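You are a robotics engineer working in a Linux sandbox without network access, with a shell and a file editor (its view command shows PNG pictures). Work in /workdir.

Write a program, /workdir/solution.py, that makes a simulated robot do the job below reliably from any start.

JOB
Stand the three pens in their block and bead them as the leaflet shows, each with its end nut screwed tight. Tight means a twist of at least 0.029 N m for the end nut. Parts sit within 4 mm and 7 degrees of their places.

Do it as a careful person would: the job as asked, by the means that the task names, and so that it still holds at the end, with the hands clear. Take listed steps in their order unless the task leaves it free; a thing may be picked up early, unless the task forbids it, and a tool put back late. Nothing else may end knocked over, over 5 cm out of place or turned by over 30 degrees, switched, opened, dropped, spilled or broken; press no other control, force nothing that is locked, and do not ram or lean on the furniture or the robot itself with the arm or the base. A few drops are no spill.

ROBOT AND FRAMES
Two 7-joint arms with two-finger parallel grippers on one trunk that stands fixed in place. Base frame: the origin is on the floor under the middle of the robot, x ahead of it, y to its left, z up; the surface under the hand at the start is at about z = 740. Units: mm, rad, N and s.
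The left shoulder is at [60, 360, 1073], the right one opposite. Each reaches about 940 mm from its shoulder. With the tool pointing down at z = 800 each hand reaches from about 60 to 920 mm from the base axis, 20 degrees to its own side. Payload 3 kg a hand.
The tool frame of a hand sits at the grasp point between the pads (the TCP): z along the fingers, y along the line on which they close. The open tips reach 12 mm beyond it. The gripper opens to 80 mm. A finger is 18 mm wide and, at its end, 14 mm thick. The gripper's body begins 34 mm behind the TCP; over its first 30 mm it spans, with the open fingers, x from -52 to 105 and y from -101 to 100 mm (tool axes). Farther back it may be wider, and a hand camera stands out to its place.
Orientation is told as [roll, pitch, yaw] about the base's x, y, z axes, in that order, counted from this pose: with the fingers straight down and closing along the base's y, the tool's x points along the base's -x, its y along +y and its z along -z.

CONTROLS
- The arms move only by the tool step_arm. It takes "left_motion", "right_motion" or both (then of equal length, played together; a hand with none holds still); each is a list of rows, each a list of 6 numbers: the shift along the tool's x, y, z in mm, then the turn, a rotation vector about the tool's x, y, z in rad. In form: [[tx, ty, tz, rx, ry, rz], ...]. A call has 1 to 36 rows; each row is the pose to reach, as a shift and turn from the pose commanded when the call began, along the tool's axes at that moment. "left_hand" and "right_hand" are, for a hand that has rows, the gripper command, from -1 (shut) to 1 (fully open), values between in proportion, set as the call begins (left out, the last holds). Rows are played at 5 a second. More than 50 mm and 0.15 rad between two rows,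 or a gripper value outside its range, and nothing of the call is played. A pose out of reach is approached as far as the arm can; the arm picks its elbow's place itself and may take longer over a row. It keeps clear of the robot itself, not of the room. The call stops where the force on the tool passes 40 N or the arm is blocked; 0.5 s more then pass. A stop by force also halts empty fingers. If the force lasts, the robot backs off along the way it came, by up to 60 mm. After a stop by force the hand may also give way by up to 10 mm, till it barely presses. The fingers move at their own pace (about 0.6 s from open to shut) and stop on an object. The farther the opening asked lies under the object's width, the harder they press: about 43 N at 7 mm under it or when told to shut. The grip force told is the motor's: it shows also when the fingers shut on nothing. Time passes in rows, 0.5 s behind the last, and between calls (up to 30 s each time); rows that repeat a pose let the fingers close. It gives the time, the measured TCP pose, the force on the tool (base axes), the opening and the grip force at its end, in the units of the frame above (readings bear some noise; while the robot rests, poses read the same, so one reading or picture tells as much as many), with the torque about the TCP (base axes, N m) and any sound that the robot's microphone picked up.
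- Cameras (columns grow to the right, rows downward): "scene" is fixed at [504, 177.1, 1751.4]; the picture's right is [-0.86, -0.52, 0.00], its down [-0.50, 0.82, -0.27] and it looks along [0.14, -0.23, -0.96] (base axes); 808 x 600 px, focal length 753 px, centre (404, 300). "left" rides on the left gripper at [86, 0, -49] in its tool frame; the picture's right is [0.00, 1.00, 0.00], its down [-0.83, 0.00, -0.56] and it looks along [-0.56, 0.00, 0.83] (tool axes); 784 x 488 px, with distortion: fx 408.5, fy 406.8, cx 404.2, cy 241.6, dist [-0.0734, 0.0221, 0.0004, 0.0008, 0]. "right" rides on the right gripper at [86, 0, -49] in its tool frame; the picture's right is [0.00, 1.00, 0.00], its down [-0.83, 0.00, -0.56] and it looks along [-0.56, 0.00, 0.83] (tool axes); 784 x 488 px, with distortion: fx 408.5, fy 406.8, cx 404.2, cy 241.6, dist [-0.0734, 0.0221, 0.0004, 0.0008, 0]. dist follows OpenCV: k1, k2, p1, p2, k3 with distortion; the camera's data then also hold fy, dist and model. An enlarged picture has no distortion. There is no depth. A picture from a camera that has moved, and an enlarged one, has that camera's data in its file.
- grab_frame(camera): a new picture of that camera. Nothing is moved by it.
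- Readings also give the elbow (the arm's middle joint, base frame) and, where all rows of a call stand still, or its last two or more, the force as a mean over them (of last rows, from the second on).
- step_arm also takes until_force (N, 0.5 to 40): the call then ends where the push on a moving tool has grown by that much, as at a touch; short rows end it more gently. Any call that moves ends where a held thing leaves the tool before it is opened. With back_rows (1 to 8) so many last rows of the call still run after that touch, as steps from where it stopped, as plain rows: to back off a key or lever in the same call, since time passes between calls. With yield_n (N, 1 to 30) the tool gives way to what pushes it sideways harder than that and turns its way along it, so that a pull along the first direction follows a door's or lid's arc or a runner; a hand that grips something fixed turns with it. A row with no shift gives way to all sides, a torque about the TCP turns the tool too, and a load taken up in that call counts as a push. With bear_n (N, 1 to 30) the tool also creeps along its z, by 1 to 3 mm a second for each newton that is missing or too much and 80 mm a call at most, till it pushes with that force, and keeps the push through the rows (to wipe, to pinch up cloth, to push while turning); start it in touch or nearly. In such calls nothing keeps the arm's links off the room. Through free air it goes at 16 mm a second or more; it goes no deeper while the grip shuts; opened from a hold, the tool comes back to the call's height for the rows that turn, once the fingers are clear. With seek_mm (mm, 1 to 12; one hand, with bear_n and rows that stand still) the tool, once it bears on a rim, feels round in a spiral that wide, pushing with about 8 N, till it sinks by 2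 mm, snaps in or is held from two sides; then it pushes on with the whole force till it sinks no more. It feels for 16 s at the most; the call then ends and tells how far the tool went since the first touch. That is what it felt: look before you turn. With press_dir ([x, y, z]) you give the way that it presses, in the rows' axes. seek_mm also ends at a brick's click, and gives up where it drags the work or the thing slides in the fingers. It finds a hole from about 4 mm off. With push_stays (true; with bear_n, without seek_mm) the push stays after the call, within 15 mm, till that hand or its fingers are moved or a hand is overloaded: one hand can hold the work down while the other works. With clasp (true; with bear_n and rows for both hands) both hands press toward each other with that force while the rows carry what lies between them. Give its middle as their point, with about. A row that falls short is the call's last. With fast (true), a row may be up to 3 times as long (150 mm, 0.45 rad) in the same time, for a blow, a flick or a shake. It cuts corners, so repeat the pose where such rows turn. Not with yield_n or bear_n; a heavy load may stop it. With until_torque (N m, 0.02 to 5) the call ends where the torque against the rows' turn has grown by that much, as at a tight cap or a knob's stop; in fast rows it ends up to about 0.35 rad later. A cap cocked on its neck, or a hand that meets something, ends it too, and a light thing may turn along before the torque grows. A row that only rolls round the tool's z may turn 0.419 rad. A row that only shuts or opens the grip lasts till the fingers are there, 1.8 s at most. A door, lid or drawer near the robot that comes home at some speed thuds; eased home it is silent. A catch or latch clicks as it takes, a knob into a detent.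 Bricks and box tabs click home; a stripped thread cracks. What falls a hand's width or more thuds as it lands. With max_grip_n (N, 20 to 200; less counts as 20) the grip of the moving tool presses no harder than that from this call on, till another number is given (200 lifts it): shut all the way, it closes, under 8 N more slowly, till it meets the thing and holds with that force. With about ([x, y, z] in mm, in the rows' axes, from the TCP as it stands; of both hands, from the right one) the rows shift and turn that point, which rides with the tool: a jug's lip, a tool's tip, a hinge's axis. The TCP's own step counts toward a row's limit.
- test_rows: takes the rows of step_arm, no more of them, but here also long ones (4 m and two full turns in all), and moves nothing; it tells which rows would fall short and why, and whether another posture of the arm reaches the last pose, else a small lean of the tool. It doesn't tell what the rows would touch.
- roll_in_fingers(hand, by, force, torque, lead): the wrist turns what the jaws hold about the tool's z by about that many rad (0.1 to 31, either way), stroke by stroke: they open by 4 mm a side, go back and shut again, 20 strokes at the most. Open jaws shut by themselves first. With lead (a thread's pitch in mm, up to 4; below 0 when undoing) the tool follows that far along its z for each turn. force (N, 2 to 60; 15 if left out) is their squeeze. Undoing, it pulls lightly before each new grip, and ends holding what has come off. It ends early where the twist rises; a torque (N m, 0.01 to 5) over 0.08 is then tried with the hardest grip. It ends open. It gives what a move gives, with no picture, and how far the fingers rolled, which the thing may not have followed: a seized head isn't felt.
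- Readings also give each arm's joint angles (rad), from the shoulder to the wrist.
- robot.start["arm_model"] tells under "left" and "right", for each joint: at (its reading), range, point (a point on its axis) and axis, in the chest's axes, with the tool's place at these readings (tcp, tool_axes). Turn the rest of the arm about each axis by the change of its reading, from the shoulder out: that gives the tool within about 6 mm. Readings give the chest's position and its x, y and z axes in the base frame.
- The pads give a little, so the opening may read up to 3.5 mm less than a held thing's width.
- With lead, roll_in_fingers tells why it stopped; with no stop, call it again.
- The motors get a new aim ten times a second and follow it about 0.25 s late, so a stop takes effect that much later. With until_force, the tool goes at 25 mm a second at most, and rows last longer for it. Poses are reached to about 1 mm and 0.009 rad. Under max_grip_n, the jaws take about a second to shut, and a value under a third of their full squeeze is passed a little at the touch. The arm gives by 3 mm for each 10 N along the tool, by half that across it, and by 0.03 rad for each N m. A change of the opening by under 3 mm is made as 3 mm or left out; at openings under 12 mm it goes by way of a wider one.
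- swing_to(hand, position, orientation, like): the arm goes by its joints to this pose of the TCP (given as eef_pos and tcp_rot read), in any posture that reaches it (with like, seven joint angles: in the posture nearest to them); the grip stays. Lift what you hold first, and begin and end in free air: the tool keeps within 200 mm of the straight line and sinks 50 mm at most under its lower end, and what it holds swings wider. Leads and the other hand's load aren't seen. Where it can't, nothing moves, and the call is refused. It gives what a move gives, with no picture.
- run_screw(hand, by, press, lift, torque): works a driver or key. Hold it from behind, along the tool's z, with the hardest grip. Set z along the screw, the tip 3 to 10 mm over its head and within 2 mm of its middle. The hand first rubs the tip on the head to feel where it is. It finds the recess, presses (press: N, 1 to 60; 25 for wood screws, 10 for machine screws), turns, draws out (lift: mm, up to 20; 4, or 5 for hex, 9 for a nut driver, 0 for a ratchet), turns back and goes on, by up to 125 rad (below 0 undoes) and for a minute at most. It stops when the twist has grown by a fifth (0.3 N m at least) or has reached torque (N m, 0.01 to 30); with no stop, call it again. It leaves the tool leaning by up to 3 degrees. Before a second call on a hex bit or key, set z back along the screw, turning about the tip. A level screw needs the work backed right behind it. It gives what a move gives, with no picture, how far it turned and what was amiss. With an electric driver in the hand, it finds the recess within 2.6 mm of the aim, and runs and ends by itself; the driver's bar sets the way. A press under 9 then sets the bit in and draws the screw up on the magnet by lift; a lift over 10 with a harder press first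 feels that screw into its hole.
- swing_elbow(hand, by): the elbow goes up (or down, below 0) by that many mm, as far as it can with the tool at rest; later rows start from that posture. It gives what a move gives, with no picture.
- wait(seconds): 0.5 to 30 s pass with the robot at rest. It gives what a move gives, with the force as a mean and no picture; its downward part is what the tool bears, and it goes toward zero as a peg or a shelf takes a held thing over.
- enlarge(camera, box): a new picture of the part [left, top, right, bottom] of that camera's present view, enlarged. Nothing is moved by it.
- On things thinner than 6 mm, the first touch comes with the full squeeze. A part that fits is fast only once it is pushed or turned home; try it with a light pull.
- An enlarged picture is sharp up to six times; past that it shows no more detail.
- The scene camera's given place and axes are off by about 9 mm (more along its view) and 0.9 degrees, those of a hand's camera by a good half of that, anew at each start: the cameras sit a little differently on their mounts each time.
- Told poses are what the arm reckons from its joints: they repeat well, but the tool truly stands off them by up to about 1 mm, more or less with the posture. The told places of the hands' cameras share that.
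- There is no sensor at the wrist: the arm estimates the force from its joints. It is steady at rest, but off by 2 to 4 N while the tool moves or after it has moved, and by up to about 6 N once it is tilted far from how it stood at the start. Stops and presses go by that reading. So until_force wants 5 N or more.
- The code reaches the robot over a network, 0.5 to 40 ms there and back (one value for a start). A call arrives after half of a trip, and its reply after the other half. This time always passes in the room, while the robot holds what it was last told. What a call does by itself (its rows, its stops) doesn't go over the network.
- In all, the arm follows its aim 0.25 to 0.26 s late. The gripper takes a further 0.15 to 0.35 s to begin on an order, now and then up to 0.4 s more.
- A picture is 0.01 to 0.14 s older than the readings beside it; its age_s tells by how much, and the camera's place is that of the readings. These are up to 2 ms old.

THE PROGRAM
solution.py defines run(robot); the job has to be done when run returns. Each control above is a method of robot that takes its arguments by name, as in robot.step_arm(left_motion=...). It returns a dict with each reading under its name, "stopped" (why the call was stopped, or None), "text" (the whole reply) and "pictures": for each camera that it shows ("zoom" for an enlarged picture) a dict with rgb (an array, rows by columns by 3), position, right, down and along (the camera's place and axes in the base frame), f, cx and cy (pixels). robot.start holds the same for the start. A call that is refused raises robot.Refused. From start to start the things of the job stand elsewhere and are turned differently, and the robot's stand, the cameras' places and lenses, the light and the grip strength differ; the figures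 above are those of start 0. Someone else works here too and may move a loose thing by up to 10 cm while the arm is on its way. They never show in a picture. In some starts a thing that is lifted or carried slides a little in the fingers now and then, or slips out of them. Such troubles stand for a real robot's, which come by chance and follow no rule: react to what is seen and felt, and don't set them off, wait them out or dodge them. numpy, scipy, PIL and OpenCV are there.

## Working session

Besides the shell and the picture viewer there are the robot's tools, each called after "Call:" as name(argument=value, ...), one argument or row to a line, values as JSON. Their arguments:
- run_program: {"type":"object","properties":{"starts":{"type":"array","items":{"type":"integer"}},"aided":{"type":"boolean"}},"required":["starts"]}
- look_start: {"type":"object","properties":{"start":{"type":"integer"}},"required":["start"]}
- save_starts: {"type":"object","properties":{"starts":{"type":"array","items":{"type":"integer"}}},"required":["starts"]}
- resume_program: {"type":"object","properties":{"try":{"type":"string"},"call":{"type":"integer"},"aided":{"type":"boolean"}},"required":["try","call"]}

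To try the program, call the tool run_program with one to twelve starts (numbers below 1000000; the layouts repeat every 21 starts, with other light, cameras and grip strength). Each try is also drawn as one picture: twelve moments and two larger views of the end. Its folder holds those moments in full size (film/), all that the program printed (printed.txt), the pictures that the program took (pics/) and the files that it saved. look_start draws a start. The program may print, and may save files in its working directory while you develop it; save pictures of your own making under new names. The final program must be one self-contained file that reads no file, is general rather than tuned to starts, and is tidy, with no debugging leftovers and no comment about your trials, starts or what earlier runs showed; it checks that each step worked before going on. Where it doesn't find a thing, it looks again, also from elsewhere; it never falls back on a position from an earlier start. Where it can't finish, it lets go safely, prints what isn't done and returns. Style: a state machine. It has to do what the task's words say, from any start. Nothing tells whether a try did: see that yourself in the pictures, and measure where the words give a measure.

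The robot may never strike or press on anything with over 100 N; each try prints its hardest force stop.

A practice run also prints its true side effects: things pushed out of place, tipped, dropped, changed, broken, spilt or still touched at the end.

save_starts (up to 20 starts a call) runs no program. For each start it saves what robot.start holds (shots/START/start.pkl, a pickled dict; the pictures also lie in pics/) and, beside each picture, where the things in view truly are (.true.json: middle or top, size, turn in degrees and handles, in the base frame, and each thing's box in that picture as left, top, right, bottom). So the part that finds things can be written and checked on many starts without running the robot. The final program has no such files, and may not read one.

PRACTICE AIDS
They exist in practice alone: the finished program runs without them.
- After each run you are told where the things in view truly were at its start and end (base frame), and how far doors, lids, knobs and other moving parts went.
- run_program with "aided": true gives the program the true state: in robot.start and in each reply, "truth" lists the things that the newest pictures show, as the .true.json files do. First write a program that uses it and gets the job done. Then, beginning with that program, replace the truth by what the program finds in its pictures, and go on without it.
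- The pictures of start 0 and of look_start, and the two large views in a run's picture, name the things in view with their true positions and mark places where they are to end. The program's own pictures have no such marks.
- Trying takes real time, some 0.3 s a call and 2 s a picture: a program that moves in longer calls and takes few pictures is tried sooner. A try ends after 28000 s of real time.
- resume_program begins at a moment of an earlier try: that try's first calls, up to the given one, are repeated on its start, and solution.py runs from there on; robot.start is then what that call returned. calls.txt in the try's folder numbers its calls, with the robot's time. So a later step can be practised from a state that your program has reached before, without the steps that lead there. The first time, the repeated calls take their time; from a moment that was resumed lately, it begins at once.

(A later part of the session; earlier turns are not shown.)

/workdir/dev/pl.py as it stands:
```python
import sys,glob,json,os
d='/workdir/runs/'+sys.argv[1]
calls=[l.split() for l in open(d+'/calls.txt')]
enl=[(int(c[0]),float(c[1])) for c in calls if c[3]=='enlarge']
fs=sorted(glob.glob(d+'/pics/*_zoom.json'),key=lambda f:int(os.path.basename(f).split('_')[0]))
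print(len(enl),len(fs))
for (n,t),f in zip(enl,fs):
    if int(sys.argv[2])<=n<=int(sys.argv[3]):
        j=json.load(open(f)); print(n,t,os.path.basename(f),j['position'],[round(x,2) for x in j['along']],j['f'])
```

View /workdir/runs/072_start223/film.png

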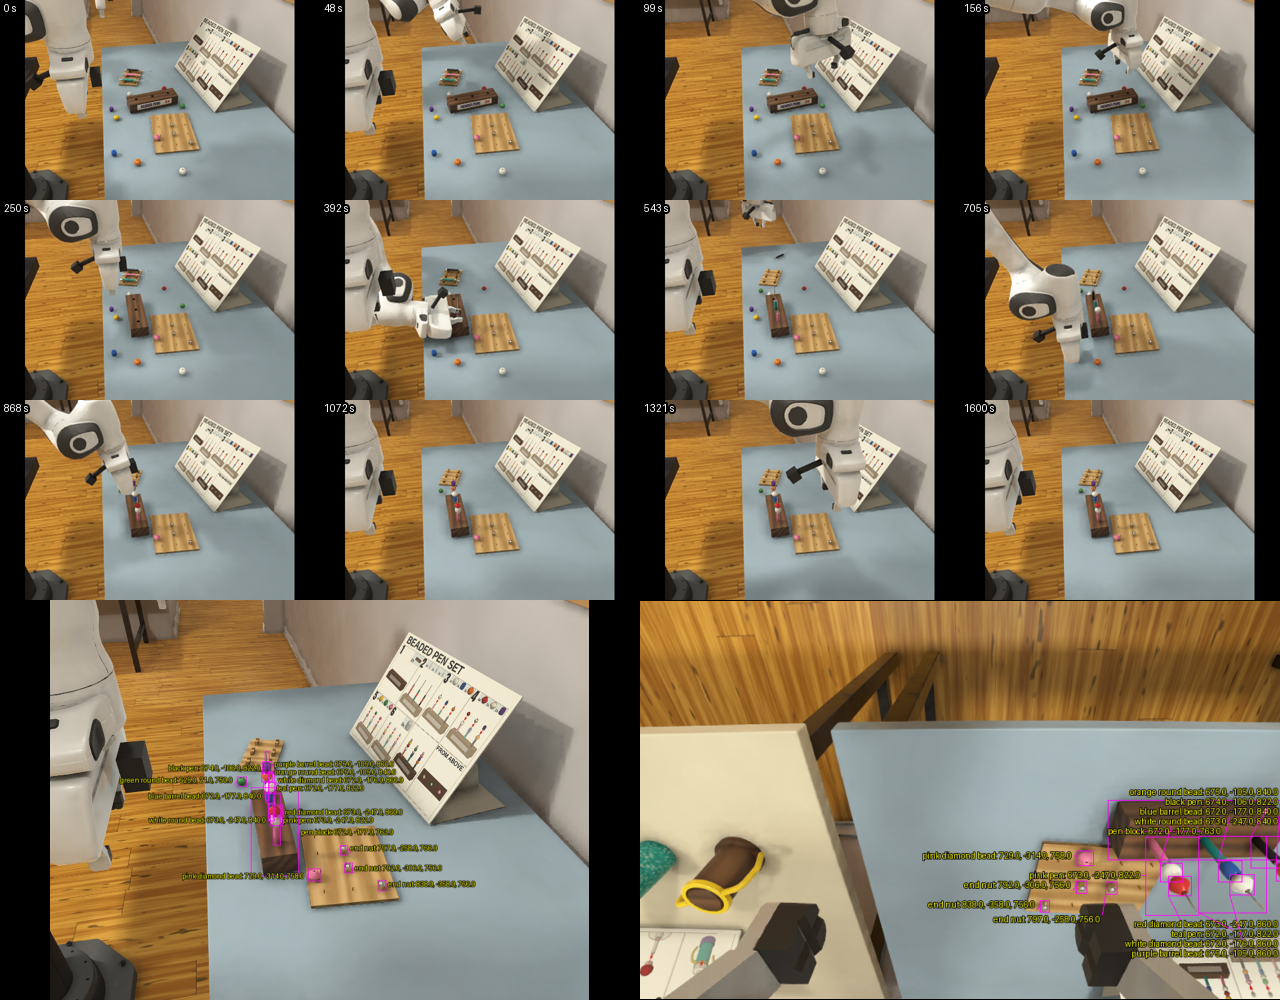

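View /workdir/runs/072_start225/film.png

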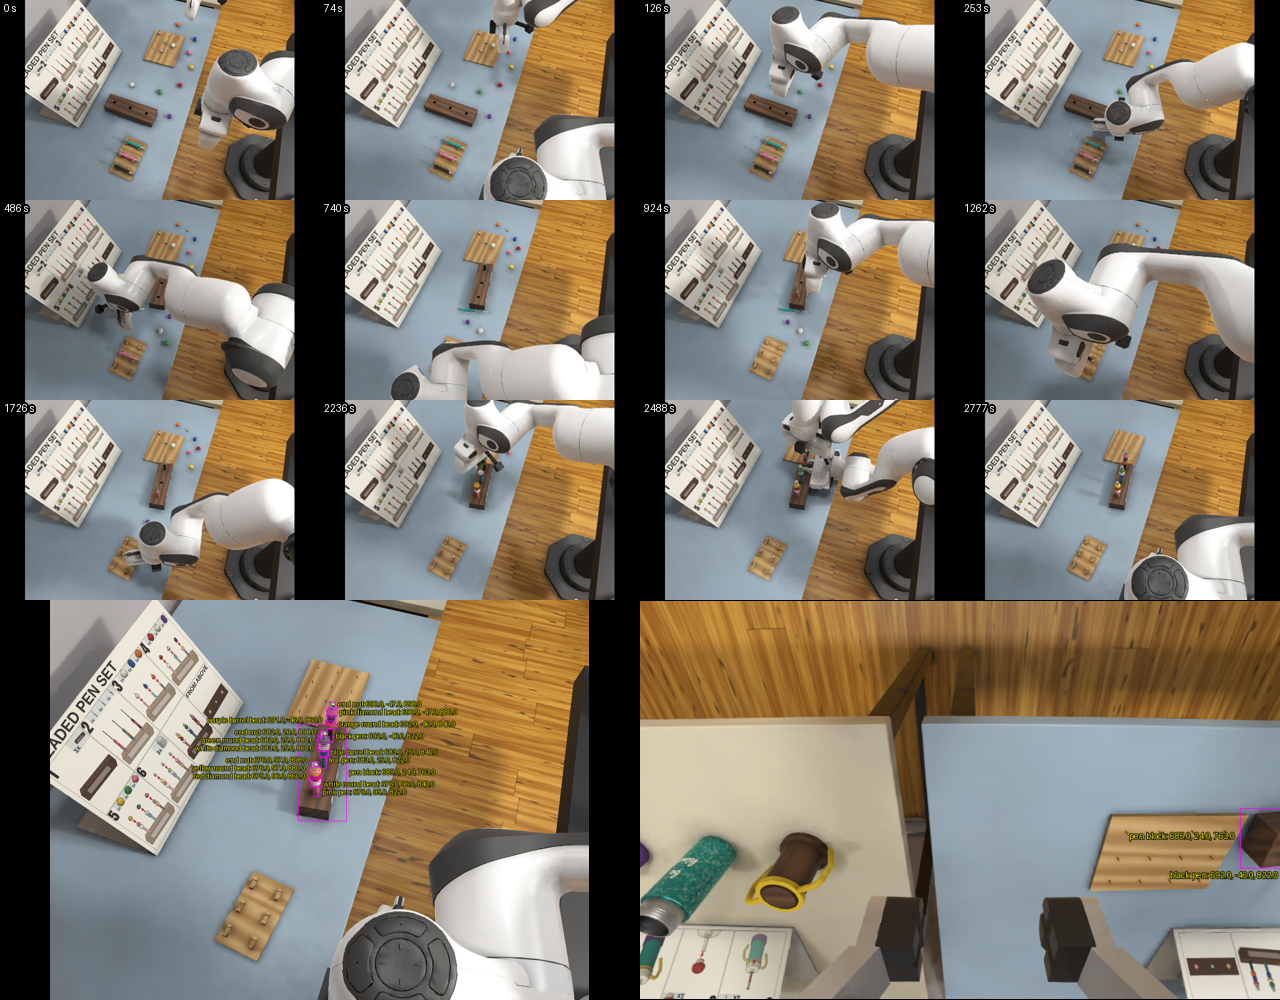

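```bash
cd /workdir && cp solution.py dev/solution_072.py && rm -rf dev/src_072 && cp -r src dev/src_072; python3 dev/pl.py 072_start223 560 760 | cut -c1-90
```

```text
375 375
560 682.1 610_zoom.json [604.5, -304.2, 983.1] [0.55, 0.09, -0.83] 966.6
562 683.6 612_zoom.json [588.5, -217.6, 985.3] [0.55, 0.1, -0.83] 983.5
563 684.0 613_zoom.json [588.4, -217.8, 985.4] [0.55, 0.1, -0.83] 907.2
572 693.4 622_zoom.json [589.3, -263.3, 987.8] [0.55, 0.1, -0.83] 1915.8
575 697.8 625_zoom.json [490.7, -348.1, 856.6] [0.56, 0.0, -0.83] 1239.9
581 703.6 631_zoom.json [491.1, -348.7, 801.5] [0.56, -0.0, -0.83] 1001.9
583 705.1 634_zoom.json [490.3, -348.6, 831.5] [0.56, -0.0, -0.83] 1001.9
588 710.7 639_zoom.json [610.7, -243.1, 984.5] [0.54, 0.16, -0.82] 977.1
590 712.2 641_zoom.json [584.0, -157.0, 984.0] [0.54, 0.16, -0.83] 973.3
591 712.7 642_zoom.json [584.0, -157.2, 984.0] [0.54, 0.16, -0.83] 1001.9
599 720.9 650_zoom.json [592.1, -201.8, 988.3] [0.54, 0.16, -0.83] 1929.6
602 725.8 653_zoom.json [561.8, -401.7, 857.0] [0.56, 0.0, -0.83] 1172.5
608 731.6 659_zoom.json [562.0, -399.8, 801.7] [0.57, 0.0, -0.82] 957.1
610 733.0 661_zoom.json [562.1, -399.9, 831.8] [0.57, 0.0, -0.82] 957.1
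614 738.7 665_zoom.json [616.7, -179.9, 982.6] [0.53, 0.21, -0.82] 955.9
616 740.0 667_zoom.json [582.8, -96.7, 984.5] [0.52, 0.22, -0.83] 977.9
617 740.4 668_zoom.json [582.7, -96.7, 984.5] [0.52, 0.22, -0.83] 957.1
626 749.8 678_zoom.json [594.6, -139.6, 988.2] [0.52, 0.22, -0.82] 1928.5
634 763.7 686_zoom.json [866.9, 11.1, 899.4] [0.0, -0.0, -1.0] 1141.5
639 768.6 691_zoom.json [867.5, 11.1, 845.4] [0.0, -0.0, -1.0] 848.6
641 769.8 693_zoom.json [867.7, 10.9, 875.9] [0.0, -0.0, -1.0] 848.6
647 777.1 699_zoom.json [701.1, -208.3, 1015.1] [-0.0, -0.0, -1.0] 1962.7
649 778.5 701_zoom.json [679.5, -294.9, 1014.6] [0.0, 0.0, -1.0] 1901.0
650 779.1 702_zoom.json [679.9, -294.8, 1014.2] [0.0, 0.0, -1.0] 848.6
658 787.5 711_zoom.json [713.8, -256.9, 1028.0] [-0.0, -0.0, -1.0] 1789.1
664 799.5 717_zoom.json [664.0, 70.7, 857.3] [-0.0, -0.56, -0.83] 1158.6
670 805.6 723_zoom.json [663.0, 69.8, 801.8] [0.0, -0.56, -0.83] 943.5
672 807.0 725_zoom.json [662.8, 69.6, 832.0] [0.0, -0.56, -0.83] 943.5
677 813.8 730_zoom.json [611.4, -243.3, 982.2] [0.54, 0.16, -0.83] 1053.2
679 815.2 732_zoom.json [584.7, -157.1, 984.4] [0.55, 0.16, -0.82] 1068.2
680 815.8 733_zoom.json [584.8, -157.3, 984.2] [0.54, 0.16, -0.82] 943.5
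688 824.2 742_zoom.json [591.7, -201.1, 988.3] [0.54, 0.16, -0.83] 1739.6
692 829.2 746_zoom.json [492.8, -111.0, 857.2] [0.56, 0.0, -0.83] 1240.5
698 835.1 752_zoom.json [493.3, -111.3, 802.4] [0.56, 0.0, -0.83] 1012.8
700 836.5 754_zoom.json [492.8, -111.2, 832.0] [0.56, 0.0, -0.83] 1006.9
704 841.1 758_zoom.json [617.2, -179.0, 983.0] [0.52, 0.21, -0.83] 1059.1
706 842.5 760_zoom.json [583.3, -97.4, 985.0] [0.52, 0.22, -0.83] 1074.9
707 843.0 761_zoom.json [583.4, -97.3, 985.0] [0.52, 0.22, -0.83] 1006.9
714 850.6 768_zoom.json [598.3, -138.7, 988.8] [0.52, 0.22, -0.83] 1747.4
718 856.5 772_zoom.json [499.5, -167.2, 839.2] [0.72, -0.0, -0.69] 1124.3
723 861.4 777_zoom.json [499.2, -168.6, 784.2] [0.73, -0.0, -0.69] 1017.8
725 862.6 779_zoom.json [499.2, -168.9, 813.8] [0.73, -0.0, -0.69] 1012.8
735 877.2 790_zoom.json [565.6, -380.8, 1122.0] [0.41, -0.0, -0.91] 381.8
737 878.9 792_zoom.json [564.7, -218.8, 1122.7] [0.41, -0.0, -0.91] 381.8
739 881.2 794_zoom.json [565.3, -59.4, 1122.8] [0.41, 0.0, -0.91] 381.8
744 887.8 799_zoom.json [563.7, 379.8, 1122.8] [0.41, 0.0, -0.91] 381.8
746 889.5 801_zoom.json [563.7, 220.1, 1123.7] [0.41, 0.0, -0.91] 381.8
748 891.2 803_zoom.json [564.3, 59.3, 1123.4] [0.41, -0.0, -0.91] 381.8
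752 901.5 807_zoom.json [508.2, -236.7, 1002.1] [0.56, -0.0, -0.83] 782.3
754 903.0 809_zoom.json [507.7, -116.2, 1002.1] [0.56, -0.0, -0.83] 792.3
758 907.7 813_zoom.json [495.2, -307.7, 959.5] [0.86, 0.01, -0.51] 731.9
760 909.0 815_zoom.json [495.0, -187.3, 960.9] [0.86, -0.0, -0.52] 738.6
```

```bash
cd /workdir && cmp solution.py runs/072_start231/solution.py && echo "same as tested"; grep -h -i "twist" runs/05*/dev_log.txt runs/06*/dev_log.txt 2>/dev/null | sed -E 's/^\[[^]]*\] *//' | cut -c1-260 | tail -4; grep -niE "start [0-9]|trial|debug|earlier run|TODO|truth|open\(" solution.py; grep -c "is tight" runs/072_*/printed.txt | tr '\n' ' '; echo; grep -cE "left the tool|not between the fingers" runs/072_*/printed.txt | tr '\n' ' '; echo; head -4 solution.py
```

```text
same as tested
STOP roll_in_fingers the twist at the wrist rose to the torque asked for [684.6  25.7 906.9]
STOP roll_in_fingers the twist at the wrist rose to the torque asked for [684.8  25.6 907.1]
STOP roll_in_fingers the twist at the wrist rose to the torque asked for [673.9  94.3 907.1]
STOP roll_in_fingers the twist at the wrist rose to the torque asked for [674.   94.4 907.1]
runs/072_start220/printed.txt:3 runs/072_start221/printed.txt:3 runs/072_start222/printed.txt:3 runs/072_start223/printed.txt:0 runs/072_start224/printed.txt:3 runs/072_start225/printed.txt:3 runs/072_start226/printed.txt:3 runs/072_start227/printed.txt:3 runs/072_start228/printed.txt:3 runs/072_start229/printed.txt:3 runs/072_start230/printed.txt:3 runs/072_start231/printed.txt:3 
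runs/072_start220/printed.txt:0 runs/072_start221/printed.txt:2 runs/072_start222/printed.txt:0 runs/072_start223/printed.txt:2 runs/072_start224/printed.txt:0 runs/072_start225/printed.txt:4 runs/072_start226/printed.txt:1 runs/072_start227/printed.txt:0 runs/072_start228/printed.txt:0 runs/072_start229/printed.txt:0 runs/072_start230/printed.txt:0 runs/072_start231/printed.txt:0 
"""Stands three pens in their block, beads them as the leaflet shows and screws their end nuts tight.

Lengths are in mm in the robot's base frame. Azimuths and tilts are in degrees, other angles in rad.
"""
```

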